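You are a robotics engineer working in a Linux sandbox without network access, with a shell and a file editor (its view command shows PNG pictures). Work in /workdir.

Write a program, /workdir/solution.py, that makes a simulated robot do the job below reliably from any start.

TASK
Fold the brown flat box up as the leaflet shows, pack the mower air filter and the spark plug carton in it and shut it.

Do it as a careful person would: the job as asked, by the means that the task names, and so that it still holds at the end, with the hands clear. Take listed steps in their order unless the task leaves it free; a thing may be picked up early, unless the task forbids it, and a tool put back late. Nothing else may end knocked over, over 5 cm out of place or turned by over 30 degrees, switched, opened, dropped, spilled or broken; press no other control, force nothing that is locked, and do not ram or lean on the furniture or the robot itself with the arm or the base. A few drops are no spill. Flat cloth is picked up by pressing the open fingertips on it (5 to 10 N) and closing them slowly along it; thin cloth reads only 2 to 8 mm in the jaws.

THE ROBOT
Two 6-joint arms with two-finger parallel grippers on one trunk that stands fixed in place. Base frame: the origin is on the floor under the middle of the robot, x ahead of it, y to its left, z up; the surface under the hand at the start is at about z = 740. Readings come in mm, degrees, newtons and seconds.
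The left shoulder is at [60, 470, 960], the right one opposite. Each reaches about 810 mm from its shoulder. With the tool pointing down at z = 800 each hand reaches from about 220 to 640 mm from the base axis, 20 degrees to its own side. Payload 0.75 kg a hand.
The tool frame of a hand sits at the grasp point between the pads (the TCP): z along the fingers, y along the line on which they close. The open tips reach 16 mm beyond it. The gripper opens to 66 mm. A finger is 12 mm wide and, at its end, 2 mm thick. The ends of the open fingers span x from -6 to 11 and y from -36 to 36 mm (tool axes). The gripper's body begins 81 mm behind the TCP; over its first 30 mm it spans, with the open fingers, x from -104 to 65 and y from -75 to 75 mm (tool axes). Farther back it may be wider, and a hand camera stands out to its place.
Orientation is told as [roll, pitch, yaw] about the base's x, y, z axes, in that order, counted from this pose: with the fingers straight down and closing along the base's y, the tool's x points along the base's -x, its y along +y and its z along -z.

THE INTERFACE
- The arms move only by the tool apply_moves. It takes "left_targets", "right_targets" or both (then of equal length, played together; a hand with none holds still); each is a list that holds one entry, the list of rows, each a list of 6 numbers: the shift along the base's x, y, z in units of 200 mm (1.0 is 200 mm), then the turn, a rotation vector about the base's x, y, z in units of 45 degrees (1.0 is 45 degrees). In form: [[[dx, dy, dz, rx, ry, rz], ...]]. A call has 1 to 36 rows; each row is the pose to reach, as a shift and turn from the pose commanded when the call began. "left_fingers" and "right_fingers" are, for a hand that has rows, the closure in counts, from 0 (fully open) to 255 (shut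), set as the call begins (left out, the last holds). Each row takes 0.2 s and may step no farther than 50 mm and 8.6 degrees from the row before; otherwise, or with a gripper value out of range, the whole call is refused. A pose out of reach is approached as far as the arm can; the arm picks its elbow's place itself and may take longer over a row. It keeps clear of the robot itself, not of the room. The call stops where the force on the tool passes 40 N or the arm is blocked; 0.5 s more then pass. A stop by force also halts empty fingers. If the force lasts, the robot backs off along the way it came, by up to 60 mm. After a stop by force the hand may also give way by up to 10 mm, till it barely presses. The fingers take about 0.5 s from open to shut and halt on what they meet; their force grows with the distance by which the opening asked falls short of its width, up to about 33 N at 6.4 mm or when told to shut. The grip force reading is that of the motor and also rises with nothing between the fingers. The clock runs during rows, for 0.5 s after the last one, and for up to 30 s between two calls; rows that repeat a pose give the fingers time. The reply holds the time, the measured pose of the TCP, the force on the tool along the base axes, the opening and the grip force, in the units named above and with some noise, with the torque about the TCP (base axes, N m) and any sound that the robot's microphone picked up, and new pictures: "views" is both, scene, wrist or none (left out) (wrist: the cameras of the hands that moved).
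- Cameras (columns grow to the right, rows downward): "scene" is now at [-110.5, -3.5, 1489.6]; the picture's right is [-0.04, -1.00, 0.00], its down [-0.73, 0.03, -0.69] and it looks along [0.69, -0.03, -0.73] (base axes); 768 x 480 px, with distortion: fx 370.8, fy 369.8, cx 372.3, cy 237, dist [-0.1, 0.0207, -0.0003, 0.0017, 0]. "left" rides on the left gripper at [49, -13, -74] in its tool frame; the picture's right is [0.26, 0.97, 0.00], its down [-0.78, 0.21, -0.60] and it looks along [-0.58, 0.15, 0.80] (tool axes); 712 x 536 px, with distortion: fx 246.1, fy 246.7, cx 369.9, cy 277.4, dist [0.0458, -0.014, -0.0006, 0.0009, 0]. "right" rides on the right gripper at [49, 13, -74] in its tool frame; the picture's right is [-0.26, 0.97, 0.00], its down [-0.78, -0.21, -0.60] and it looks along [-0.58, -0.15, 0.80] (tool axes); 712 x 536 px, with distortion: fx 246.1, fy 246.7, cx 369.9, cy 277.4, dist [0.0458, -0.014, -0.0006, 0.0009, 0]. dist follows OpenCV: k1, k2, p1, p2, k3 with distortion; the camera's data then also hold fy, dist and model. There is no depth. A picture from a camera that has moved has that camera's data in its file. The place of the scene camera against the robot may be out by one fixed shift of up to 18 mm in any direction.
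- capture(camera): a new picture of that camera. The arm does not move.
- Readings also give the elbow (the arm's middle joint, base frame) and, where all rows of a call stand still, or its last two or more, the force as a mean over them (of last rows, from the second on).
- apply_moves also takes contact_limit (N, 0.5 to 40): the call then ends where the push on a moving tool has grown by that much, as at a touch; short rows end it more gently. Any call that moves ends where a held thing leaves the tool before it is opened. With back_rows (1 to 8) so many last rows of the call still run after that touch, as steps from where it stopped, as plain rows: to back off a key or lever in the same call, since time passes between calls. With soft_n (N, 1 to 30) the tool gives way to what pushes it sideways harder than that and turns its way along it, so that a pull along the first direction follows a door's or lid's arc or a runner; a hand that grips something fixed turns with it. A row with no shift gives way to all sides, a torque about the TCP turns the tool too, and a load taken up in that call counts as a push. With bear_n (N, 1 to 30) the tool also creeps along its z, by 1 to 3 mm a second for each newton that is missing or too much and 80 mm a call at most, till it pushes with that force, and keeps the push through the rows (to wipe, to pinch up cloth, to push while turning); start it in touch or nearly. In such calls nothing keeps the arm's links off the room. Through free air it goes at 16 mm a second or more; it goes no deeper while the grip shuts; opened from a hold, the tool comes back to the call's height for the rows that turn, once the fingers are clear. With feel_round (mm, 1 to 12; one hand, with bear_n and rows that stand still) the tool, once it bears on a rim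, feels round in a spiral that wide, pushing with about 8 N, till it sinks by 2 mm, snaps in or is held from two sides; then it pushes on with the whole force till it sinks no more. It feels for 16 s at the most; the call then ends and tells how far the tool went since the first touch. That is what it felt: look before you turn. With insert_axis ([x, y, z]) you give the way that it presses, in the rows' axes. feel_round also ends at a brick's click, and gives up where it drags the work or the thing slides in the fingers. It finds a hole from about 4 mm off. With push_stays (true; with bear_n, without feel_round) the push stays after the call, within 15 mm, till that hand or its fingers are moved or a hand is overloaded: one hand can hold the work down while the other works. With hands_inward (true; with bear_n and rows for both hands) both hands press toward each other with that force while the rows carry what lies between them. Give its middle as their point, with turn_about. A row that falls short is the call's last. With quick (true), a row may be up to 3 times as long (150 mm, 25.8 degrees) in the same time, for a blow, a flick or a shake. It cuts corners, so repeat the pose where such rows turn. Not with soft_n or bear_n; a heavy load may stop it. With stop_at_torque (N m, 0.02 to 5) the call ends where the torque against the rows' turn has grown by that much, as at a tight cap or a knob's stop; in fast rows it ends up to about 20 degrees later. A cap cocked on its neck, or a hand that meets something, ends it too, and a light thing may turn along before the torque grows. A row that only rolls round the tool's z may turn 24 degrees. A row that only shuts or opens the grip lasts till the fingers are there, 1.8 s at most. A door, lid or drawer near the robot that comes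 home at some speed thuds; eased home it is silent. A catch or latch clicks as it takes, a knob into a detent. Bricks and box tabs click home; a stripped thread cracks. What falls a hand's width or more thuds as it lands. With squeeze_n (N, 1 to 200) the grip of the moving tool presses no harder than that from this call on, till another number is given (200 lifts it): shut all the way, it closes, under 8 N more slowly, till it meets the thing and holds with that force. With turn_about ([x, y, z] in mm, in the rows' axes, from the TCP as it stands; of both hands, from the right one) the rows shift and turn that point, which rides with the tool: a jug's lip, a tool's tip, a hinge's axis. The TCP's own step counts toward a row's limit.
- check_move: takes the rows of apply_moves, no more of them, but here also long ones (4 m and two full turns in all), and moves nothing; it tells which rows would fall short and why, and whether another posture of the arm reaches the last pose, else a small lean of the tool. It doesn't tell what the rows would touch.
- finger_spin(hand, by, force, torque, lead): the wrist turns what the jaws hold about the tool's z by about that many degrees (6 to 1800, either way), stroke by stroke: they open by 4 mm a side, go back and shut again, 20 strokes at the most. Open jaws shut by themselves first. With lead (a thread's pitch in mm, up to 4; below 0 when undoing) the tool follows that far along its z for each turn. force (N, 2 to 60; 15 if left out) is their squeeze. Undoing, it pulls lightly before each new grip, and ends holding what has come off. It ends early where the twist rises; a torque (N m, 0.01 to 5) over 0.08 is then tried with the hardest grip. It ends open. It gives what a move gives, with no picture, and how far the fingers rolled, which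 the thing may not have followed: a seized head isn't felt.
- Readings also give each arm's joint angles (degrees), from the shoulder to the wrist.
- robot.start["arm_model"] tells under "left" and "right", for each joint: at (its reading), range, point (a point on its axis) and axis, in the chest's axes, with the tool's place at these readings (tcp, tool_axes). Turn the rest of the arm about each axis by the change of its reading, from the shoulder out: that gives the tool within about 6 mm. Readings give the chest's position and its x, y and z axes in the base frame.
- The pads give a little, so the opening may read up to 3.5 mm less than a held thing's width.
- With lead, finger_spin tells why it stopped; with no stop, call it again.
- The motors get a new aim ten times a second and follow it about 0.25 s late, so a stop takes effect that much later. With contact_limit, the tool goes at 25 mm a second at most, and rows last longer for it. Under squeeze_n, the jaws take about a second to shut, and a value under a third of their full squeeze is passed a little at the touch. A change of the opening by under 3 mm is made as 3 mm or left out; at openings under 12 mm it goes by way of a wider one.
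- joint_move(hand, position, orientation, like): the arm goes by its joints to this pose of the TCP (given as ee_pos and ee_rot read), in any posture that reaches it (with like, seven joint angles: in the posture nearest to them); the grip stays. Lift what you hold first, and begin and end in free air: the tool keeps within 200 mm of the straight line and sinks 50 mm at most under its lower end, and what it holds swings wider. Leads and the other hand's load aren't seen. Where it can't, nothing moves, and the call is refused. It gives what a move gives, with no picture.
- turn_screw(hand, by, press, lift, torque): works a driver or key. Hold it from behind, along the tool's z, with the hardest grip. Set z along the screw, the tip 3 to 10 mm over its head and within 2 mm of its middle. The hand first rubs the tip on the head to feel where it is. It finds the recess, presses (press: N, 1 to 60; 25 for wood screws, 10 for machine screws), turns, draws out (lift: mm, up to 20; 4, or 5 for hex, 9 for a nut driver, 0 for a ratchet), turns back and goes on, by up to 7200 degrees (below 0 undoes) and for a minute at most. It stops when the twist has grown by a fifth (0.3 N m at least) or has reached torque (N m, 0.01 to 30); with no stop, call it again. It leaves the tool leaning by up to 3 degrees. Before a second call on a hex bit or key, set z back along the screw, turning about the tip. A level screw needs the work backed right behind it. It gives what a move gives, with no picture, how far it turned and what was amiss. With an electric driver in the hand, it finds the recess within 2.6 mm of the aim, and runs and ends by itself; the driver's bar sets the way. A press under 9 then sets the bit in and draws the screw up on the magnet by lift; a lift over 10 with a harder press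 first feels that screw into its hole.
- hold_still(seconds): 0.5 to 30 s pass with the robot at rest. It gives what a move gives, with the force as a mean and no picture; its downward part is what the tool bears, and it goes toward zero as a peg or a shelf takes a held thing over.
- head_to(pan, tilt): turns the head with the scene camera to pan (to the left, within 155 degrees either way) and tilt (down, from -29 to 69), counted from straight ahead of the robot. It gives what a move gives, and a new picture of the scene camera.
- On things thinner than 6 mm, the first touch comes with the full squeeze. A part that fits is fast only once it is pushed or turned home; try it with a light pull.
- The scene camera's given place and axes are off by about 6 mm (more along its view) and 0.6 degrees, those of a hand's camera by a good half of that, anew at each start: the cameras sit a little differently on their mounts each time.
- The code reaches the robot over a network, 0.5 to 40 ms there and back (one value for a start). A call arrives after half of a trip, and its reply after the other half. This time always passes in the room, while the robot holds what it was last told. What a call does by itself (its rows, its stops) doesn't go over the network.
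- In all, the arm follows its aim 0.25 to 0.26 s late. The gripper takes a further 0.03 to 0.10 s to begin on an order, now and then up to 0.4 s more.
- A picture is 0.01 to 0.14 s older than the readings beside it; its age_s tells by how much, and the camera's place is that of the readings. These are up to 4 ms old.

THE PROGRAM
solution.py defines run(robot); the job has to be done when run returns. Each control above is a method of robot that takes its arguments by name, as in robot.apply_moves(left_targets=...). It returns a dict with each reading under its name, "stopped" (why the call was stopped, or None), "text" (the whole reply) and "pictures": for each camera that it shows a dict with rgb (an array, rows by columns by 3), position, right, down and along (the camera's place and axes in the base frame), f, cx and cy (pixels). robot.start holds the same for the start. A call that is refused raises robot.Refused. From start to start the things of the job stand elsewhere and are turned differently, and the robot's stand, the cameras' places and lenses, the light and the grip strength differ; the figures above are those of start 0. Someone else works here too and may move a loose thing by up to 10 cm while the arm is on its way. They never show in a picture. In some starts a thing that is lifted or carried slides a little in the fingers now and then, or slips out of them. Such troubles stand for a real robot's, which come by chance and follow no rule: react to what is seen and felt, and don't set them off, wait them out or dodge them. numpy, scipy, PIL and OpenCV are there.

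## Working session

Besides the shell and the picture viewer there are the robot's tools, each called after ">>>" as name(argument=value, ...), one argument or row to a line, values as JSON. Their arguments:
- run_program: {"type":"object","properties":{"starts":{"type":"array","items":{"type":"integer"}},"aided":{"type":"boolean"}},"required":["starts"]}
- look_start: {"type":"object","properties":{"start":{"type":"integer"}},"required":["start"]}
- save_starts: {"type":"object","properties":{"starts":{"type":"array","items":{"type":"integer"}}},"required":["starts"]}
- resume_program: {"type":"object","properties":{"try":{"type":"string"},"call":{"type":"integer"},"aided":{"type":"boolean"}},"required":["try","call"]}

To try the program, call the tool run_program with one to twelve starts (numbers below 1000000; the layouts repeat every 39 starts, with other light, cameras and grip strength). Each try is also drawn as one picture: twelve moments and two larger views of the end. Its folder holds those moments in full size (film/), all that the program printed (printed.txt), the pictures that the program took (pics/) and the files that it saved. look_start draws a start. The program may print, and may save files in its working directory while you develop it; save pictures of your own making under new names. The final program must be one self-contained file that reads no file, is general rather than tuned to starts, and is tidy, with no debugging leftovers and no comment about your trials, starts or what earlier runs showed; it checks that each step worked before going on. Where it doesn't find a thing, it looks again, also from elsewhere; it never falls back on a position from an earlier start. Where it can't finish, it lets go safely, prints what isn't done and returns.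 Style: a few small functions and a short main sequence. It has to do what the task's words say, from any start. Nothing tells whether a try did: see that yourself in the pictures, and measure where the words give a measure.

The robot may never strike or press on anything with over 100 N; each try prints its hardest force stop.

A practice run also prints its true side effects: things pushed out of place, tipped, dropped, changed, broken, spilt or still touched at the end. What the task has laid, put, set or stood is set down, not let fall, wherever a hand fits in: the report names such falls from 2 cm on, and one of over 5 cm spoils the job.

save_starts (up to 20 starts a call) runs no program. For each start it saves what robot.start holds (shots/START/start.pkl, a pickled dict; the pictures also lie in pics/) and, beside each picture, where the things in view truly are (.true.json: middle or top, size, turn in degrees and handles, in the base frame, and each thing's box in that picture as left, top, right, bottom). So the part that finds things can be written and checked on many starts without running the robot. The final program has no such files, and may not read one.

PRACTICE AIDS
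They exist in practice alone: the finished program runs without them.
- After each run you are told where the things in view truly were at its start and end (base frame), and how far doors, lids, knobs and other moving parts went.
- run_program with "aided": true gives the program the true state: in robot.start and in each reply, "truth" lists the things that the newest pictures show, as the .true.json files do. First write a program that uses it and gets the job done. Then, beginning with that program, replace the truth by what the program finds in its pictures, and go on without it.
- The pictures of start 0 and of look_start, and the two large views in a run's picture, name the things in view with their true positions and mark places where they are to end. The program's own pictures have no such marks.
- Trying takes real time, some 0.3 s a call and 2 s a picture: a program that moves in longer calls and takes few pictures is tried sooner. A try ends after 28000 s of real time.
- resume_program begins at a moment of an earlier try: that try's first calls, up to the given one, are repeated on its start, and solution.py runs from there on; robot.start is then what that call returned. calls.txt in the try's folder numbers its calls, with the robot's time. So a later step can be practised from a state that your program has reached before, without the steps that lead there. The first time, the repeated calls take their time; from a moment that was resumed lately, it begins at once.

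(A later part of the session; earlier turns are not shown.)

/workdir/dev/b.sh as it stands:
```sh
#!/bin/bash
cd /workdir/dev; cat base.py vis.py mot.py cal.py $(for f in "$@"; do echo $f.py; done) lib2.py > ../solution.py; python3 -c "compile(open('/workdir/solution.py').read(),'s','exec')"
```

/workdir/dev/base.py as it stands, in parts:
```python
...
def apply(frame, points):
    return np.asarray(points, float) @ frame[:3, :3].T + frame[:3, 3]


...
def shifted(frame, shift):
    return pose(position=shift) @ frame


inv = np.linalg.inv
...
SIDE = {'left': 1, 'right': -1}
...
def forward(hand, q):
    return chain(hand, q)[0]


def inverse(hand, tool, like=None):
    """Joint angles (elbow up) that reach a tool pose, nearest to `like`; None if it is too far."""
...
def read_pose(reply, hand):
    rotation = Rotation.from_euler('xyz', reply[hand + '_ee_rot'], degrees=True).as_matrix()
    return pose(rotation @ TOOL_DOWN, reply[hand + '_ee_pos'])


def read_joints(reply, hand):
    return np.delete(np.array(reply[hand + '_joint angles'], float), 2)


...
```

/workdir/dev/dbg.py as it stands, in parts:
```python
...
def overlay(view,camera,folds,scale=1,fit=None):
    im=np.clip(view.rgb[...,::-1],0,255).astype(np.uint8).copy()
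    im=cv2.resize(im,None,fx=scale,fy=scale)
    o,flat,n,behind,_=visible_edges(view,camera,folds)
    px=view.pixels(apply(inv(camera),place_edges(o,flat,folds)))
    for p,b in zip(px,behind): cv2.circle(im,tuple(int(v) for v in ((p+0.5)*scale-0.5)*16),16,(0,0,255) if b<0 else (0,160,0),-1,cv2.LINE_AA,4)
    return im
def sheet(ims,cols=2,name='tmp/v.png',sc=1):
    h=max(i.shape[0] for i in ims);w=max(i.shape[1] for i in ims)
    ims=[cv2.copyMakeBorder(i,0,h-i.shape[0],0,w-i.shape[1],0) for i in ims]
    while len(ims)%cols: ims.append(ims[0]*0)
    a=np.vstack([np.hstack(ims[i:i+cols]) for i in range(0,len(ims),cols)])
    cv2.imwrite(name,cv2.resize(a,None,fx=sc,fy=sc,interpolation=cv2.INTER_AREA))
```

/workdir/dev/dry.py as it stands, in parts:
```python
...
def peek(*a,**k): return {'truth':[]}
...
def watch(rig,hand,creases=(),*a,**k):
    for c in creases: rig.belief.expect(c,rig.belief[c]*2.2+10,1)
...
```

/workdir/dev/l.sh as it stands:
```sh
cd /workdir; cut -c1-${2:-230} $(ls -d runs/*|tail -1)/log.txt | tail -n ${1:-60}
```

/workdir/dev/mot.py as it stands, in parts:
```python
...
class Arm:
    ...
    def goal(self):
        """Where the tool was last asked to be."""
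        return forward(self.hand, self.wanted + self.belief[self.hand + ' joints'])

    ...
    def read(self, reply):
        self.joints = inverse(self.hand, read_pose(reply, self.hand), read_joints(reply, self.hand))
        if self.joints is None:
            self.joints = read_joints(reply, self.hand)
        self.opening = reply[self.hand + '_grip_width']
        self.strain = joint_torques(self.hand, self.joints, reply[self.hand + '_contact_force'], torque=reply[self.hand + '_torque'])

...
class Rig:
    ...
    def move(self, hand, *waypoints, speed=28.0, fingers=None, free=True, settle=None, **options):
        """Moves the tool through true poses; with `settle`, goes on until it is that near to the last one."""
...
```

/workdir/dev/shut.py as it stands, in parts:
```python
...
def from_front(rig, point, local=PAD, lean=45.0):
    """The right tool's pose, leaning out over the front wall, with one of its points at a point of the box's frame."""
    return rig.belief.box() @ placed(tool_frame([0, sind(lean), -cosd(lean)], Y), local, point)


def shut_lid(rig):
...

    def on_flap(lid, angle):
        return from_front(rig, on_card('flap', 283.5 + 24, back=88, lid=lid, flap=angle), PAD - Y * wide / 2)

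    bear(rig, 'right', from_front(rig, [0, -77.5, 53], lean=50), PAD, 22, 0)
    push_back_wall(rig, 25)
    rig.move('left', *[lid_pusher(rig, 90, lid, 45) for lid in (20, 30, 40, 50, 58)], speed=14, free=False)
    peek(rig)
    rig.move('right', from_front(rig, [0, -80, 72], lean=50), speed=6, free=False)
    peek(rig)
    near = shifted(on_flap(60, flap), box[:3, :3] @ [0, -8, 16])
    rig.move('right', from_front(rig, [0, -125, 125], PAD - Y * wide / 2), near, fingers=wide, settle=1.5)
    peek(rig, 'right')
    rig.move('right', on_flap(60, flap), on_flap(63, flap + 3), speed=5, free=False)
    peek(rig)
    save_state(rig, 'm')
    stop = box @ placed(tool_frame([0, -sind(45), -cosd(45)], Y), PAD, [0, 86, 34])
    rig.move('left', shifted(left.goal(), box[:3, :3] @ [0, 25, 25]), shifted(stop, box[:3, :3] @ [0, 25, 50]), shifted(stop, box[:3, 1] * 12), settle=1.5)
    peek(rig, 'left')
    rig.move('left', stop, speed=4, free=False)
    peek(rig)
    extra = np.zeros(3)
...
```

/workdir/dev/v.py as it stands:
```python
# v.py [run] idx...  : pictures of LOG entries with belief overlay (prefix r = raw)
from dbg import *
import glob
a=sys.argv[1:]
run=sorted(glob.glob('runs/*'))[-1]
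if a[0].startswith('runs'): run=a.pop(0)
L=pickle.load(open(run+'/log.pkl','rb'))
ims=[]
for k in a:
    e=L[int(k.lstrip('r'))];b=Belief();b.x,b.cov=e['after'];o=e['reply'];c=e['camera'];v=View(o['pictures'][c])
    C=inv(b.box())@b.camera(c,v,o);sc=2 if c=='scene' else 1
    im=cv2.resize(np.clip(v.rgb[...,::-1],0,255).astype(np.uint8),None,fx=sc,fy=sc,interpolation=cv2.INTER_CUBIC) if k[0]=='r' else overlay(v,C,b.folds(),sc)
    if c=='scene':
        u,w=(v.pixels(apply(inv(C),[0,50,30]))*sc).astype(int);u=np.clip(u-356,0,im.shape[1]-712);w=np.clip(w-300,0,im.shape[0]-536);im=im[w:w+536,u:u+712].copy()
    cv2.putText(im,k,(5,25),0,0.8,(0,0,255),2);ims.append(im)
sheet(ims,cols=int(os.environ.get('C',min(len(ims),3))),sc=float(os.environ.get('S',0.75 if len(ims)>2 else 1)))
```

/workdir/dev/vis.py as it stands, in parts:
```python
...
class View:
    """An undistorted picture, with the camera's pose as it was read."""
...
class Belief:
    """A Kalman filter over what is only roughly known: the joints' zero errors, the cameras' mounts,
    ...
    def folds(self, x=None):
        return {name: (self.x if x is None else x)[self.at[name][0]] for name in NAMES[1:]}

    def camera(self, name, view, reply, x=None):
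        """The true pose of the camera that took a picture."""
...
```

View /workdir/tmp/v.png

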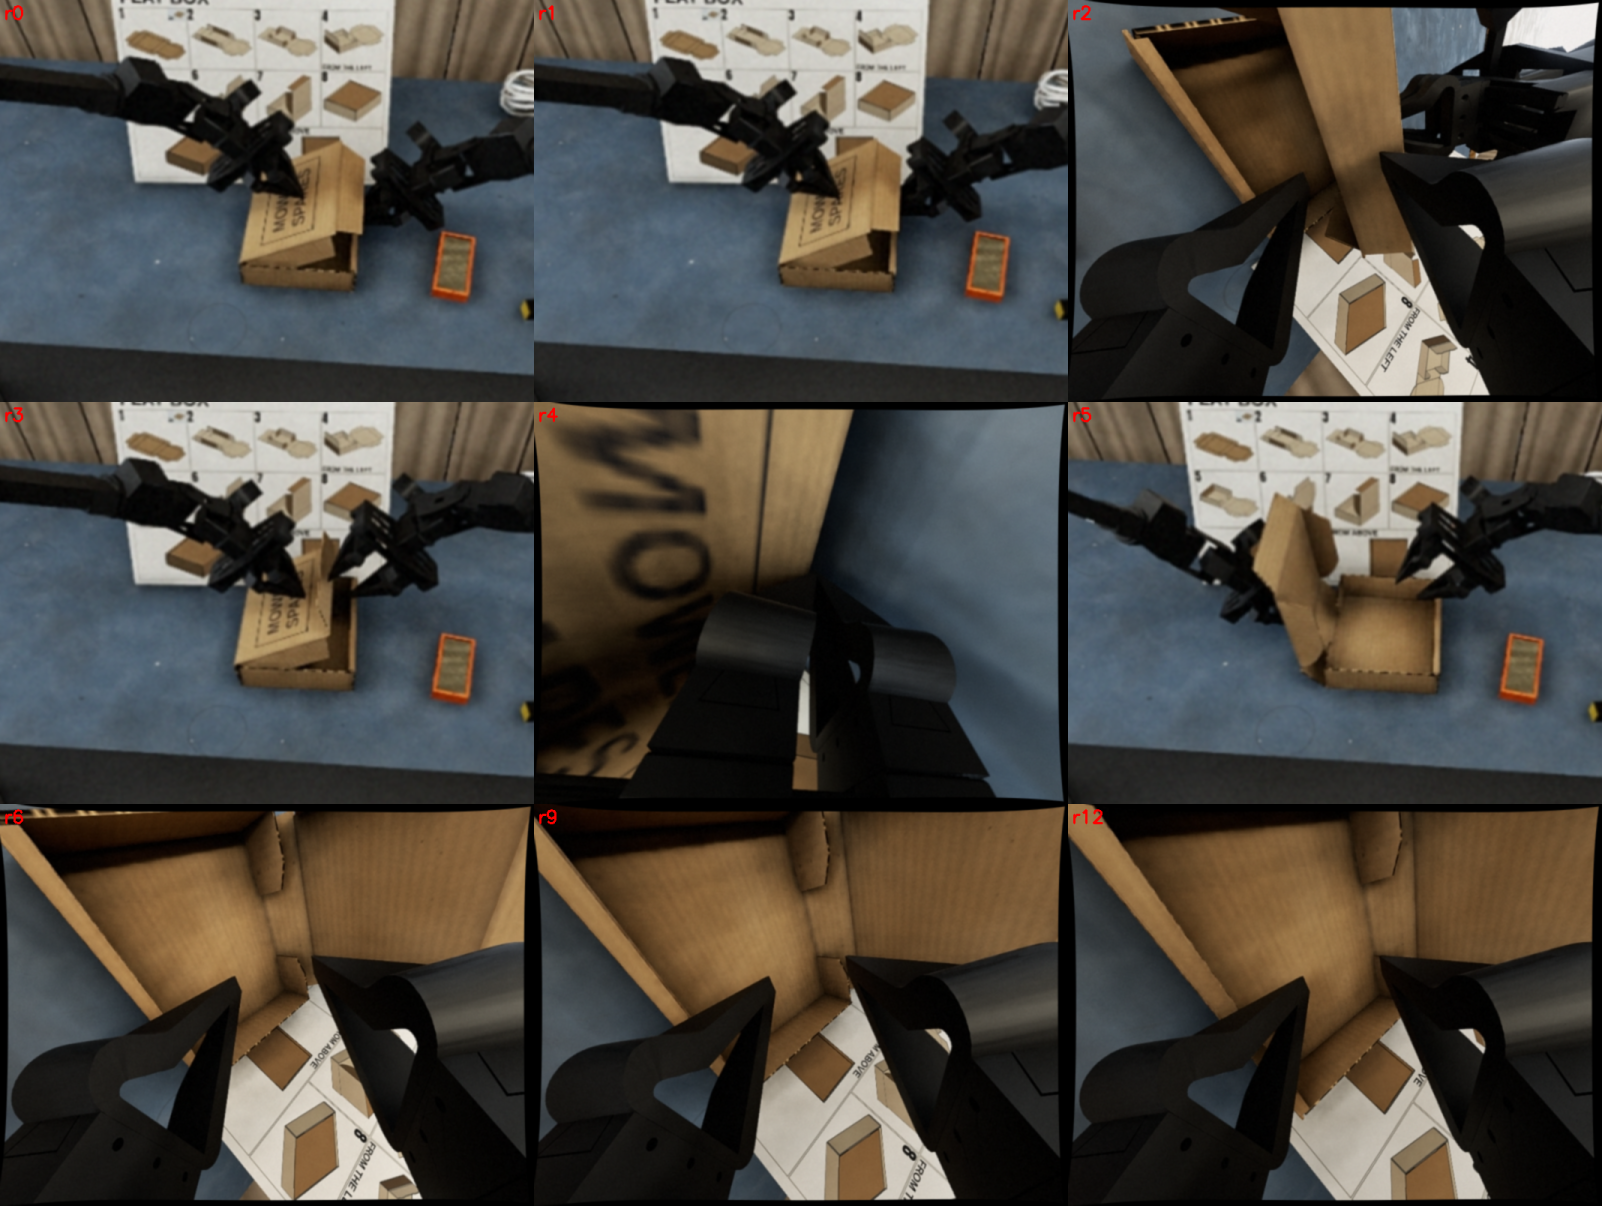

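```bash
cd /workdir/dev && cat > t15.py <<'E'
from dbg import *
L=pickle.load(open('/workdir/runs/053_start4/log.pkl','rb'))
for i in (0,1,2):
    o=L[i]['reply'];b=Belief();b.x,b.cov=L[i]['after']
    for h in SIDE:
        T=forward(h,inverse(h,read_pose(o,h),read_joints(o,h))+b[h+' joints'])
        print(i,h,apply(T,[3.8,0,16]).round(1),o[h+'_contact_force'])
    print([ (t['name'][15:],t['centre'],t.get('now'),t.get('tilt')) for t in o['truth'] if t['name'][15:] in('','lid','back wall','front wall','lid flap','wall top')])
print(b['box'])
E
python3 t15.py; cat dbg.py | head -40
```

```text
0 left [426.2  63.3 845.7] [-5.5, 5.4, 2.2]
0 right [426.7  -8.1 790.9] [1.1, 1.0, 18.2]
[('', [428.0, 69.0, 743.0], None, 1), ('wall top', [428.0, -11.0, 791.0], 89.2, None), ('lid', [428.0, 83.0, 833.0], 57.7, None), ('front wall', [428.0, -14.0, 766.0], 89.4, None), ('lid flap', [428.0, -1.0, 862.0], 60.1, None), ('back wall', [428.0, 150.0, 770.0], 90.5, None), ('', [635.0, 157.0, 873.0], None, 0)]
1 left [425.6  61.2 846.5] [-4.7, 4.7, 2.2]
1 right [428.2  -9.9 810.7] [3.0, 3.8, -5.0]
[('', [428.0, 60.0, 741.0], None, 0), ('lid', [428.0, 78.0, 834.0], 55.2, None), ('wall top', [428.0, -18.0, 791.0], 89.3, None), ('lid flap', [428.0, -3.0, 868.0], 60.1, None), ('front wall', [428.0, -21.0, 766.0], 89.4, None), ('back wall', [428.0, 142.0, 766.0], 90.5, None), ('', [635.0, 157.0, 873.0], None, 0)]
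2 left [429.3  62.4 848.1] [-2.7, 4.3, 2.4]
2 right [428.5   9.5 893.1] [5.0, 0.5, 2.2]
[('', [432.0, 59.0, 741.0], None, 0), ('lid', [431.0, 78.0, 835.0], 54.9, None), ('lid flap', [433.0, 25.0, 898.0], -78.1, None), ('back wall', [430.0, 140.0, 766.0], 89.3, None), ('wall top', [434.0, -20.0, 791.0], 89.3, None), ('front wall', [434.0, -23.0, 766.0], 89.4, None)]
[428.  70.   0.]
import sys,pickle,os
HERE=os.path.dirname(os.path.abspath(__file__))
for f in os.environ.get('PARTS','base vis').split(): exec(open(f'{HERE}/{f}.py').read())
np.set_printoptions(precision=1,suppress=True,linewidth=200)
TN={'right side':'side+','left side':'side-','front wall':'front','wall top':'rim','inner wall':'inner','back wall':'back','lid':'lid','lid flap':'flap',
 'right front ear':'front ear+','left front ear':'front ear-','right back ear':'back ear+','left back ear':'back ear-','right lid wing':'wing+','left lid wing':'wing-'}
def true_state(things):
    folds={};A=[];B=[];box=None
    for t in things:
        n=t['name']
        if n=='brown flat box': box=t
        if n[15:] in TN: folds[TN[n[15:]]]=t['now']
    if box is None: return None,folds
    F=panel_frames(folds)
    piv={'side+':(91.5,0),'side-':(-91.5,0),'front':(0,-81.5),'back':(0,81.6),'lid':(0,130.6),'rim':(0,-130.5),'front ear+':(116.7,-78.2),'front ear-':(-116.7,-78.2),'back ear+':(116.7,78.3),'back ear-':(-116.7,78.3),'wing+':(87,207.3),'wing-':(-87,207.3),'flap':(0,283.6),'inner':(0,-137.3)}
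    A=[np.array([0,0.])];B=[box['centre'][:2]]
    for t in things:
        k=TN.get(t['name'][15:])
        if k:
            p=PANELS[k][0];ok=True
            while p not in(None,'bottom'):
                ok&=p in folds;p=PANELS[p][0]
            if ok: A.append(apply(F[k],[*piv[k],1.5])[:2]);B.append(t['pivot'][:2])
    A=np.array(A);B=np.array(B);a=A-A.mean(0);b=B-B.mean(0)
    y=np.degrees(np.arctan2((a[:,0]*b[:,1]-a[:,1]*b[:,0]).sum(),(a*b).sum())) if len(A)>2 else box['yaw']
    R=turn(Z,y)
    return pose(R,[*(B.mean(0)-R[:2,:2]@A.mean(0)),TABLE]),folds
def overlay(view,camera,folds,scale=1,fit=None):
    im=np.clip(view.rgb[...,::-1],0,255).astype(np.uint8).copy()
    im=cv2.resize(im,None,fx=scale,fy=scale)
    o,flat,n,behind,_=visible_edges(view,camera,folds)
    px=view.pixels(apply(inv(camera),place_edges(o,flat,folds)))
    for p,b in zip(px,behind): cv2.circle(im,tuple(int(v) for v in ((p+0.5)*scale-0.5)*16),16,(0,0,255) if b<0 else (0,160,0),-1,cv2.LINE_AA,4)
    return im
def sheet(ims,cols=2,name='tmp/v.png',sc=1):
    h=max(i.shape[0] for i in ims);w=max(i.shape[1] for i in ims)
    ims=[cv2.copyMakeBorder(i,0,h-i.shape[0],0,w-i.shape[1],0) for i in ims]
    while len(ims)%cols: ims.append(ims[0]*0)
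    a=np.vstack([np.hstack(ims[i:i+cols]) for i in range(0,len(ims),cols)])
    cv2.imwrite(name,cv2.resize(a,None,fx=sc,fy=sc,interpolation=cv2.INTER_AREA))
```

```bash
cd /workdir && python3 - <<'E'
s=open('dev/shut.py').read()
a=s.index("    rig.move('right', from_front(rig, [0, -80, 72]");b=s.index("    peek(rig, 'right')\n    rig.move('right', on_flap(60")
s=s[:a]+'''    rig.move('right', right.goal(), free=False)
    peek(rig)
    rig.move('right', from_front(rig, [0, -80, 68], lean=50), from_front(rig, [0, -140, 90], lean=50), from_front(rig, [0, -165, 140]), speed=14, free=False)
    watch(rig, 'right')
    box = rig.C = rig.belief.box()
    lid = rig.belief['lid']
    near = shifted(on_flap(lid, flap), box[:3, :3] @ [0, -8, 16])
    rig.move('right', shifted(near, box[:3, :3] @ [0, -30, 15]), near, fingers=wide, settle=1.5)
'''+s[b:]
s=s.replace("rig.move('right', on_flap(60, flap), on_flap(63, flap + 3), speed=5","rig.move('right', on_flap(lid, flap), on_flap(63, flap + 3), speed=5")
open('dev/shut.py','w').write(s)
E
dev/b.sh h2 fold front shut e27 && python3 dev/dry.py
```

```text
Traceback: too far [ 431.8  112.5 1010.2] [ 0.   0.7 -0.7]
Traceback (most recent call last):
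  File "<string>", line 1145, in run
  File "<string>", line 1095, in main
  File "<string>", line 1060, in shut_lid
  File "<string>", line 648, in move
Trouble: the right arm cannot follow its path

dry ok
```

>>> resume_program(
  try="runs/052_start4",
  call=575,
  aided=true,
)

```text
start 4: the program ran to its end; ended at 1161 s after 50 calls; force stops 0; side effects: none; picture: runs/054_start4/film.png
truly, at the start (base frame, mm): brown flat box middle [303.0, 89.0, 741.0], turned 20.0 degrees; mower air filter middle [387.0, -162.0, 750.0], turned -9.0 degrees; brown flat box inside top [302.0, 91.0, 743.0], turned 20.0 degrees; spark plug carton middle [323.0, -303.0, 751.0], turned -81.0 degrees; brown flat box right side middle [412.0, 129.0, 741.0], turned to 0.0 degrees (shut 90.0, open 0.0); brown flat box front wall middle [340.0, -11.0, 741.0], turned to -0.0 degrees (shut 90.0, open 0.0); brown flat box wall top middle [349.0, -37.0, 741.0], turned to -0.0 degrees (shut 90.0, open 0.0); brown flat box right front ear middle [449.0, 28.0, 741.0], turned to -0.0 degrees (shut 90.0, open 0.0); brown flat box back wall middle [266.0, 189.0, 741.0], turned to -0.0 degrees (shut 90.0, open 0.0); brown flat box inner wall middle [359.0, -62.0, 741.0], turned to -0.0 degrees (shut 90.0, open 0.0); brown flat box left side middle [194.0, 49.0, 741.0], turned to 0.0 degrees (shut 90.0, open 0.0); brown flat box right back ear middle [375.0, 228.0, 741.0], turned to 0.0 degrees (shut 90.0, open 0.0); brown flat box left front ear middle [231.0, -52.0, 741.0], turned to -0.0 degrees (shut 90.0, open 0.0); leaflet middle [635.0, 157.0, 873.0], turned -86.0 degrees; brown flat box lid middle [231.0, 284.0, 741.0], turned to -0.0 degrees (shut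 90.0, open 0.0); brown flat box right lid wing middle [330.0, 323.0, 741.0], turned to 0.0 degrees (shut 90.0, open 0.0)
truly, at the end (base frame, mm): brown flat box middle [426.0, 44.0, 742.0], turned 0.0 degrees; mower air filter middle [387.0, -162.0, 750.0], turned -9.0 degrees; brown flat box inside top [426.0, 46.0, 743.0], turned 0.0 degrees; spark plug carton middle [323.0, -303.0, 751.0], turned -81.0 degrees; brown flat box back wall middle [426.0, 126.0, 766.0], turned to 87.6 degrees (shut 90.0, open 0.0); brown flat box wall top middle [427.0, -35.0, 791.0], turned to 88.8 degrees (shut 90.0, open 0.0); brown flat box lid middle [426.0, 51.0, 787.0], turned to 94.8 degrees (shut 90.0, open 0.0); brown flat box front wall middle [427.0, -38.0, 766.0], turned to 89.4 degrees (shut 90.0, open 0.0); brown flat box inner wall middle [427.0, -31.0, 767.0], turned to 90.4 degrees (shut 90.0, open 0.0); brown flat box lid flap middle [427.0, -26.0, 764.0], turned to 84.9 degrees (shut 90.0, open 0.0); brown flat box left lid wing middle [339.0, 48.0, 768.0], turned to 89.3 degrees (shut 90.0, open 0.0); brown flat box right side middle [518.0, 44.0, 766.0], turned to 89.7 degrees (shut 90.0, open 0.0); brown flat box left side middle [335.0, 43.0, 766.0], turned to 89.7 degrees (shut 90.0, open 0.0); leaflet middle [635.0, 157.0, 873.0], turned -86.0 degrees; hank of rope middle [750.0, -400.0, 784.0], turned -98.0 degrees
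truly, parts that move: brown flat box right side turns from 90 (shut) to 0 (open) degrees: 0 at the start, 0 to 89.7 on the way, 89.7 at the end; brown flat box front wall turns from 90 (shut) to 0 (open) degrees: -0 at the start, -0 to 89.5 on the way, 89.4 at the end; brown flat box wall top turns from 90 (shut) to 0 (open) degrees: -0 at the start, -0 to 88.8 on the way, 88.8 at the end; brown flat box right front ear turns from 90 (shut) to 0 (open) degrees: -0 at the start, -0 to -0 on the way, -0 at the end; brown flat box back wall turns from 90 (shut) to 0 (open) degrees: -0 at the start, -0 to 90.5 on the way, 87.6 at the end; brown flat box inner wall turns from 90 (shut) to 0 (open) degrees: -0 at the start, -0 to 97.6 on the way, 90.4 at the end; brown flat box left side turns from 90 (shut) to 0 (open) degrees: 0 at the start, 0 to 89.7 on the way, 89.7 at the end; brown flat box right back ear turns from 90 (shut) to 0 (open) degrees: 0 at the start, 0 to 90.1 on the way, 90 at the end
```

```bash
cd /workdir; dev/l.sh 70 210 | tail -n +8; python3 dev/v.py 2 r3 r4 r6 r9 r12 r14 r16 r17
```

```text
l tips [  1.8  -6.6 106.4] z [  0.  -40.3 -40.7] err [-2.   1.9 -1.9] P 0 F [-5.  6.  3.] w 0.0 6.0 t 1101.2 
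PEEK 0  1101.2 [428.0, 69.0, 744.0] 0 t2 front=89.4 rim=88.8 inner=90.4 back=90.5 lid=57.7 flap=60.1 side+=89.1 back ear+=90.1 wing+=101.4 front ear-=89.6 back ear-=90.1 wing-=89.3
r tips [  1.9 -78.8  51. ] z [ -0.1  43.6 -37.1] err [-1.8 -1.2 -1.9] P 0 F [-4. -4.  3.] w 0.0 23.2 t 1102.9 
PEEK 1  1102.9 [428.0, 59.0, 742.0] 0 t0 lid=54.8 side-=89.1
r tips [   4.8 -163.8  140.2] z [  0.2  40.7 -40.3] err [1.  1.1 0.1] P 0 F [ 1.  2. -5.] w 0.0 22.9 t 1106.1 
LOOK 2 right 30 (392, 0.12000367209283212) [428.2  53.6  -0.1] front=89 rim=81 inner=98 back=41 flap=60 side+=89 front ear+=90 back ear+=90 wing+=101 side-=89 front ear-=90 back ear-=90 wing-=89 | TRUE [428.0, 
  cheat 40 [428.1  53.6  -0.1]
r tips [  4.4 -66.5 155.3] [  4.6 -37.2 184.9] z [  0.   40.6 -40.4] err [0.7 0.1 0.2] P 0 F [-6. -5. -0.] w 41.6 0.0 t 1109.6 
PEEK 3  1109.6 [428.0, 53.0, 742.0] 0 t0 lid=52.7
r tips [  5.3 -68.8 117. ] [  5.2 -39.8 146.5] z [  0.3  40.8 -40.2] err [1.4 2.1 4.4] P 0 F [-0. -0.  4.] w 41.4 0.1 t 1112.5 
PEEK 4  1112.5 [429.0, 54.0, 741.0] 0 t0 lid=61.1 flap=61.0
STATE m calls 19 clock 1112.5
l tips [ 4.2 97.7 32.8] z [ -0.1 -40.6 -40.4] err [ 0.4 -0.3 -1.2] P 0 F [ 3. -2. -4.] w 0.0 5.8 t 1117.1 
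PEEK 5  1117.1 [429.0, 54.0, 741.0] 0 t0 lid=61.7
l tips [ 3.6 85.6 34.2] z [ -0.1 -40.7 -40.4] err [-0.1 -0.4  0.2] P 0 F [-6.  3.  2.] w 0.0 5.9 t 1118.7 
PEEK 6  1118.7 [429.0, 54.0, 741.0] 0 t0 
r tips [  5.5 -66.3 109.5] [  5.5 -37.  139. ] z [  0.3  40.6 -40.4] err [1.6 0.3 2.4] P 0 F [-5. -7.  2.] w 41.6 0.1 t 1120.0 
PEEK 7 63 80 extra [-1.3 -0.7 -1.9] yielded -0.5 1120.0 [429.0, 58.0, 741.0] 0 t0 lid=63.0 flap=70.4
r tips [  6.3 -64.9 101.8] [  6.3 -35.5 131.2] z [  0.6  40.5 -40.5] err [ 3.6 -1.7  2.8] P 0 F [-4. -7.  3.] w 41.6 0.6 t 1121.3 
PEEK 8 64 95 extra [-3.1  1.1 -2.6] yielded -0.2 1121.3 [429.0, 58.0, 741.0] 0 t0 back=89.6 lid=65.8 flap=83.0
r tips [  2.7 -59.3  93.2] [  2.7 -29.7 122.8] z [  0.4  40.5 -40.5] err [ 1.9 -1.3  1.8] P 0 F [-5. -8.  2.] w 41.8 0.4 t 1122.7 
PEEK 9 66 108 extra [-2.2  1.9 -2. ] yielded 0.9 1122.7 [430.0, 55.0, 741.0] 0 t0 back=83.3 lid=65.2 flap=101.7
r tips [  2.9 -58.1  88.7] [  2.6 -28.7 118.4] z [  0.4  40.7 -40.3] err [1.  0.1 4.3] P 0 F [-4. -6.  3.] w 41.8 0.8 t 1124.0 
PEEK 10 69 110 extra [-1.2  0.9 -3.8] yielded 0.7 1124.0 [430.0, 55.0, 741.0] 0 t0 lid=66.3 flap=105.1
r tips [  4.7 -60.5  76.7] [  4.6 -31.  106.4] z [  0.4  40.7 -40.4] err [2.  1.1 4.2] P 0 F [ 0. -1.  4.] w 41.8 0.7 t 1125.5 
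PEEK 11 73 110 extra [-1.8 -0.2 -4.1] yielded 0.6 1125.5 [430.0, 55.0, 741.0] 0 t0 back=84.6 lid=70.4 flap=106.3
r tips [  4.7 -64.   66.7] [  4.6 -34.6  96.4] z [  0.5  40.7 -40.3] err [2.5 0.  4.8] P 0 F [ 1. -2.  4.] w 41.8 0.9 t 1127.1 
PEEK 12 77 110 extra [-2.4  0.3 -4.6] yielded 0.4 1127.1 [430.0, 56.0, 741.0] 0 t0 back=85.3 lid=74.3 flap=103.9
r tips [  4.9 -66.5  57.9] [  4.8 -37.2  87.6] z [  0.4  40.8 -40.2] err [ 3.3 -0.8  4.2] P 0 F [ 1. -2.  4.] w 41.8 1.1 t 1128.4 
PEEK 13 80 106 extra [-3.1  0.8 -4.3] yielded 0.2 1128.4 [430.0, 56.0, 741.0] 0 t0 back=85.9 lid=77.8 flap=101.7
STATE n calls 39 clock 1128.4
r tips [  4.6 -74.1  56.3] [  4.4 -38.3  77.4] z [  0.4  29.2 -49.3] err [0.6 2.1 4.6] P 0 F [-6. -6.  3.] w 41.6 0.5 t 1130.6 
PEEK 14  1130.6 [430.0, 56.0, 741.0] 0 t0 back=86.4 lid=81.7 flap=91.9
r tips [   3.7 -101.8   52.8] [  3.3 -39.4  74. ] z [  0.3  18.4 -54.3] err [-0.4  1.9  4.8] P 0 F [-6. -6.  2.] w 65.9 0.3 t 1132.5 
PEEK 15  1132.5 [430.0, 47.0, 741.0] 1 t0 lid=82.5
r tips [   0.4 -107.9   26.4] [  0.1 -45.3  46.3] z [ -0.4  17.3 -54.6] err [-3.4 -1.4 -4.8] P 10 F [1. 1. 8.] w 65.7 1.0 t 1134.2 
PEEK 16  1134.2 [426.0, 45.0, 741.0] 0 t0 back=87.6 lid=94.8 flap=84.9 side+=89.6 side-=89.6
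l tips [  6.1 126.   84.6] z [  0.4 -40.6 -40.4] err [ 2.2 -0.   0.5] P 0 F [ 7. -2. -4.] w 0.0 5.5 t 1136.2 
r tips [   7.2 -204.   133.4] [   6.9 -141.9  154. ] z [  0.5  18.1 -54.4] err [3.  2.  2.5] P 0 F [ 6.  6. -1.] w 65.5 0.1 t 1140.5 
PEEK 17  1140.5 [426.0, 44.0, 742.0] 0 t0 
PEEK 18  1140.5 [426.0, 44.0, 742.0] 0 t0 
```

View /workdir/tmp/v.png

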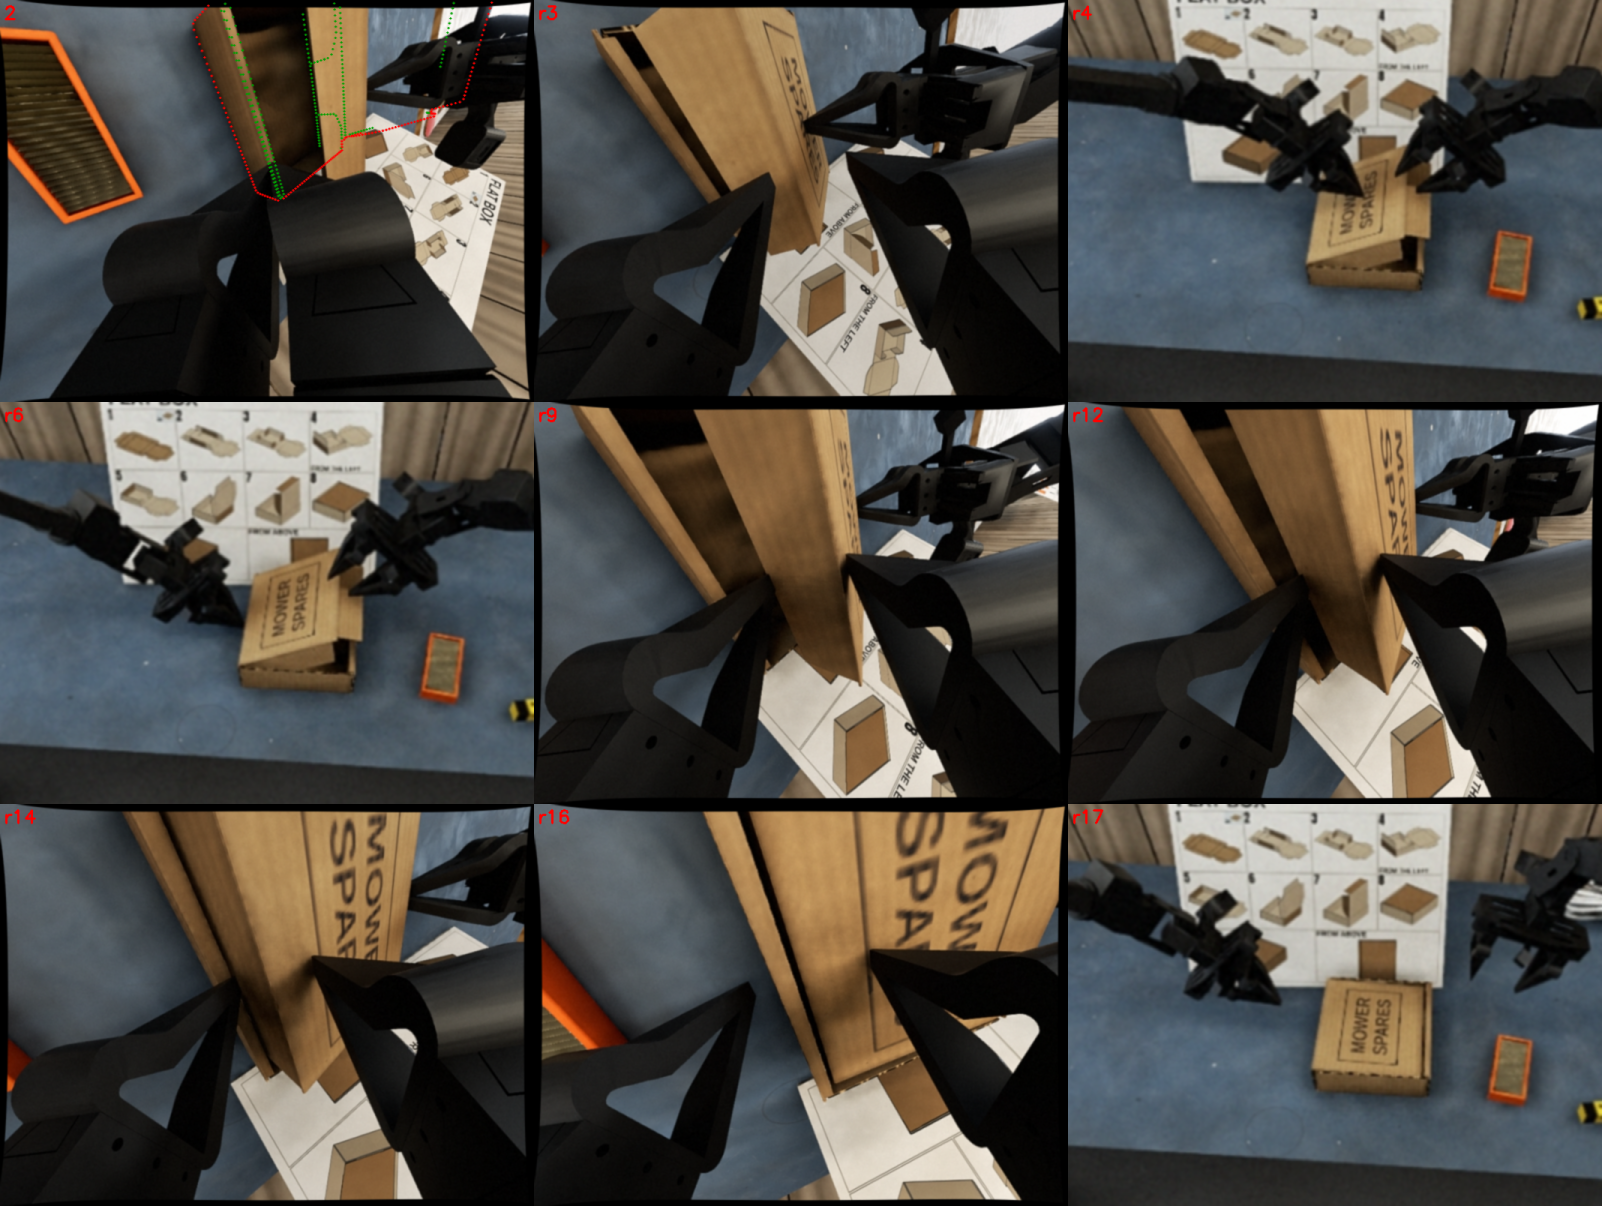

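```bash
cd /workdir
cp dev/shut.py dev/shut_054.py
for r in 029 032 035 042 043; do echo == $r; grep -E "LOOK|scan" runs/${r}_start4/log.txt | cut -c1-250 | head -24; done
```

```text
== 029
scan ['side+'] 6:-5 9:-1 12:-1 15:-0 18:0 21:-3 24:-8
LOOK 2 left 76 (345, 0.596442035158873) [332.5 171.1  20.5] side+=18 | TRUE [332.0, 176.0, 742.0] 21 t0 side+=10.2
LOOK 4 left 84 (345, 0.1588543641987396) [332.6 172.3  20.5] side+=10 | TRUE [332.0, 176.0, 742.0] 21 t0 side+=10.2
scan ['side+'] 24:-10 27:-3 30:0 33:-1 36:-3
LOOK 10 left 87 (382, 0.5022538865952074) [327.4 169.6  20.7] side+=32 | TRUE [326.0, 177.0, 741.0] 21 t0 front=0.8 side+=35.1
LOOK 12 left 88 (377, 0.3073877248044719) [327.1 172.8  20.6] front=1 side+=35 | TRUE [326.0, 177.0, 741.0] 21 t0 front=0.8 side+=35.1
scan ['side+'] 84:0
LOOK 18 left 71 (344, 0.75030545166832) [318.3 171.1  20.5] front=1 side+=84 | TRUE [317.0, 175.0, 741.0] 21 t0 side+=83.3
LOOK 20 left 61 (342, 0.805008087090998) [317.4 171.8  20.8] side+=84 | TRUE [317.0, 175.0, 741.0] 21 t0 side+=83.3
== 032
LOOK 0 left 50 (350, 0.2798768087395902) [378.2 199.    0.9] side+=84 | TRUE [377.0, 203.0, 742.0] 2 t0 side+=83.0
scan ['side-'] 6:-12 9:-6 12:-2 15:0 18:-3
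LOOK 3 left 81 (396, 0.32055266067759025) [383.3 198.5   0.4] side+=83 side-=14 | TRUE [383.0, 200.0, 742.0] 1 t0 side+=82.9 side-=7.8
scan ['side-'] 30:0 33:-2
LOOK 8 left 89 (388, 0.35414361085155766) [391.  196.8   0.6] side+=83 side-=32 | TRUE [390.0, 199.0, 742.0] 2 t0 side+=82.8 side-=30.4
scan ['side-'] 45:0 48:-5
LOOK 14 left 27 (385, 0.9109242413657851) [393.1 197.   -0.5] side+=83 side-=45 | TRUE [350.0, 193.0, 929.0] -1 t64 back=-2.3 lid=-1.6 side+=82.8 side-=81.9
LOOK 16 left 0  [350. 193.  -1.] back=-2 lid=-2 side+=83 front ear+=90 side-=82 | TRUE [402.0, 225.0, 742.0] -5 t0 side+=82.3 side-=81.5
LOOK 18 left 7 (525, 1.505028300752666) [404.3 228.1  -6. ] side+=83 side-=82 front ear-=90 | TRUE [382.0, 242.0, 742.0] 6 t0 side+=82.3 side-=82.5 front ear-=68.1
LOOK 20 left 21 (329, 1.4724844459127535) [380.5 230.2   7.6] side+=82 back ear+=90 side-=82 front ear-=68 | TRUE [396.0, 233.0, 742.0] 12 t0 side+=82.5 back ear+=83.5 wing+=1.1 side-=82.5 front ear-=68.0
LOOK 22 left 113 (528, 0.6649474640546255) [392.7 219.8   6.4] side+=83 back ear+=84 wing+=1 side-=82 front ear-=68 back ear-=90 | TRUE [392.0, 222.0, 742.0] 7 t0 side+=82.5 back ear+=83.5 side-=82.4 front ear-=67.9 back ear-=84.3 wing-=1.3
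== 035
LOOK 0 left 90 (417, 0.7503364973251646) [390.2 198.9   1.7] lid=-2 side+=83 side-=82 | TRUE [389.0, 197.0, 742.0] 2 t0 side+=82.8 side-=82.7
LOOK 2 left 77 (346, 0.5966356527065828) [392.5 194.5   0.6] side+=83 front ear+=90 side-=83 | TRUE [392.0, 199.0, 742.0] 1 t0 side+=82.9 front ear+=88.4 side-=82.7
LOOK 4 left 67 (315, 0.7774307955485924) [392.4 194.7   1.1] side+=83 front ear+=88 back ear+=90 side-=83 | TRUE [391.0, 200.0, 742.0] 2 t0 side+=80.4 front ear+=88.4 back ear+=89.2 side-=82.6
LOOK 6 left 69 (449, 0.5531244868812529) [389.  195.6   1.6] side+=81 front ear+=88 back ear+=89 side-=83 front ear-=90 | TRUE [388.0, 198.0, 742.0] 3 t0 side+=80.4 front ear+=88.4 back ear+=89.2 side-=81.8 front ear-=89.7
LOOK 8 left 123 (526, 0.5704331383877745) [388.3 196.1   1.9] side+=80 front ear+=88 back ear+=89 side-=82 front ear-=90 back ear-=89 | TRUE [387.0, 198.0, 742.0] 3 t0 side+=80.4 front ear+=88.4 back ear+=89.1 side-=80.8 front ear-=89.7 back ear-=89.
LOOK 9 left 128 (525, 0.3795055263553829) [388.1 195.2   1.8] side+=80 front ear+=88 back ear+=89 side-=81 front ear-=90 back ear-=89 | TRUE [387.0, 197.0, 742.0] 2 t0 side+=80.4 front ear+=88.4 back ear+=89.1 side-=80.8 front ear-=89.7 back ear-=89.
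LOOK 12 left 99 (447, 0.6050237914995424) [387.7 195.5   2.1] side+=81 front ear+=88 back ear+=89 side-=81 front ear-=90 back ear-=89 | TRUE [387.0, 199.0, 742.0] 3 t0 side+=80.4 front ear+=88.4 back ear+=89.0 side-=80.8 front ear-=89.7 back ear-=89.
LOOK 18 left 12 (428, 1.5079794828295543) [389.9 195.8   2.2] side+=81 front ear+=88 back ear+=89 side-=81 front ear-=90 back ear-=89 | TRUE [391.0, 172.0, 742.0] 2 t0 side+=80.4 front ear+=88.4 back ear+=88.9 side-=80.8 front ear-=89.7 back ear-=89.
== 042
LOOK 1 left 18 (218, 1.1864147217894034) [377.8 111.6   0.6] rim=81 inner=98 side+=89 front ear+=88 back ear+=89 side-=89 front ear-=90 back ear-=89 | TRUE [377.0, 110.0, 742.0] 1 t0 front=89.5 rim=81.4 inner=97.6 side+=88.9 front ear+=89.6 back ear+
scan ['wing+'] 0:-6 3:-4 6:0 9:0 12:-5
LOOK 3 left 79 (485, 1.0231512245018788) [380.9 104.7   0.2] front=89 rim=81 inner=98 side+=89 front ear+=90 back ear+=89 wing+=6 side-=89 front ear-=90 back ear-=89 | TRUE [380.0, 109.0, 742.0] 1 t0 rim=81.4 inner=97.6 side+=88.9 back ear+=88.7 wing
scan ['wing+'] 0:-6 3:-6 6:-6 9:-6 12:-6 15:-6 18:-4 21:-2 24:0 27:-1 30:-3 33:-4 36:-8
LOOK 5 left 64 (480, 1.1699937814151475) [375.7 103.1   1.4] front=89 rim=81 inner=98 side+=89 front ear+=90 back ear+=89 wing+=25 side-=89 front ear-=90 back ear-=89 | TRUE [374.0, 107.0, 742.0] 2 t0 rim=81.4 side+=88.9 front ear+=89.6 back ear+=88.
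scan ['wing+'] 57:-10 60:-5 63:0 66:-1 69:-10
LOOK 8 left 76 (476, 0.9301996437843353) [373.4 101.4   1.3] front=88 rim=81 inner=98 side+=89 front ear+=90 back ear+=89 wing+=64 side-=89 front ear-=90 back ear-=89 | TRUE [372.0, 107.0, 742.0] 2 t0 rim=81.4 side+=88.9 front ear+=89.6 back ear+=88.
scan ['wing+'] 90:-6 93:-1 96:0 99:-1 102:-3 105:-3 108:-3 111:-2 114:-2 117:-1
LOOK 11 left 100 (450, 0.7601045243343166) [389.5 102.2   1.3] front=88 rim=81 inner=98 side+=89 front ear+=90 back ear+=89 wing+=96 side-=89 front ear-=90 back ear-=89 | TRUE [388.0, 108.0, 742.0] 2 t0 rim=81.4 side+=88.9 front ear+=89.6 back ear+=8
== 043
scan ['wing-'] 0:0 3:0 6:0 9:0 12:0 15:-0 18:-4
LOOK 1 left 191 (524, 0.49412844828945757) [395.1 105.2   0.5] front=87 rim=81 inner=98 side+=89 front ear+=90 back ear+=89 wing+=102 side-=89 front ear-=90 back ear-=89 | TRUE [394.0, 106.0, 742.0] 1 t0 front=89.5 wing-=10.3
scan ['wing-'] 27:-6 30:0 33:-1 36:-11
LOOK 3 left 172 (529, 0.46458466676374127) [412.7 101.1   0.2] front=88 wing-=33 | TRUE [412.0, 102.0, 742.0] 1 t0 wing-=33.0
scan ['wing-'] 78:0
LOOK 5 left 150 (495, 0.4222439021722412) [421.6  99.7   0.5] wing-=79 | TRUE [421.0, 101.0, 742.0] 1 t0 wing-=80.0
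scan ['wing-'] 87:-7 90:0 93:-2 96:-4 99:-5 102:-5 105:-4 108:-3 111:-2 114:-2 117:-2
LOOK 7 left 171 (492, 0.5077135092730701) [425.2  95.9   0.2] wing-=90 | TRUE [425.0, 97.0, 742.0] 1 t0 wing-=89.4
scan ['flap'] 36:-9 39:0 42:-2
LOOK 9 left 39 (209, 1.0357512200070433) [427.1  91.9   0.3] flap=39 wing-=89 | TRUE [426.0, 90.0, 742.0] 1 t0 flap=9.8
scan ['flap'] 51:-9 54:0 57:-11
LOOK 11 left 25 (204, 1.3524828318722846) [427.8  78.8   1.2] front=90 flap=54 | TRUE [424.0, 73.0, 742.0] 0 t0 flap=33.1
scan ['flap'] 90:-1 93:0
LOOK 13 left 0  [425.1  70.   -0.4] flap=93 | TRUE [427.0, 65.0, 742.0] 0 t0 flap=92.2
scan ['flap'] 93:-2 96:0
LOOK 15 left 0  [427.  65.   0.] flap=96 | TRUE [432.0, 61.0, 742.0] 0 t0 flap=99.5
```

```bash
cd /workdir && python3 - <<'E'
import sys;sys.path.insert(0,'dev')
from dbg import *
ims=[]
for run,ks in (('029',(2,10,18)),('042',(3,8,11)),('043',(3,9,11))):
    L=pickle.load(open(f'runs/{run}_start4/log.pkl','rb'))
    for k in ks:
        e=L[k];b=Belief();b.x,b.cov=e['after'];o=e['reply'];c=e['camera'];v=View(o['pictures'][c])
        C=inv(b.box())@b.camera(c,v,o)
        im=overlay(v,C,b.folds());cv2.putText(im,f'{run}:{k}',(5,25),0,0.8,(0,0,255),2);ims.append(im)
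sheet(ims,3,sc=0.75)
E
```

```text
(no output)
```

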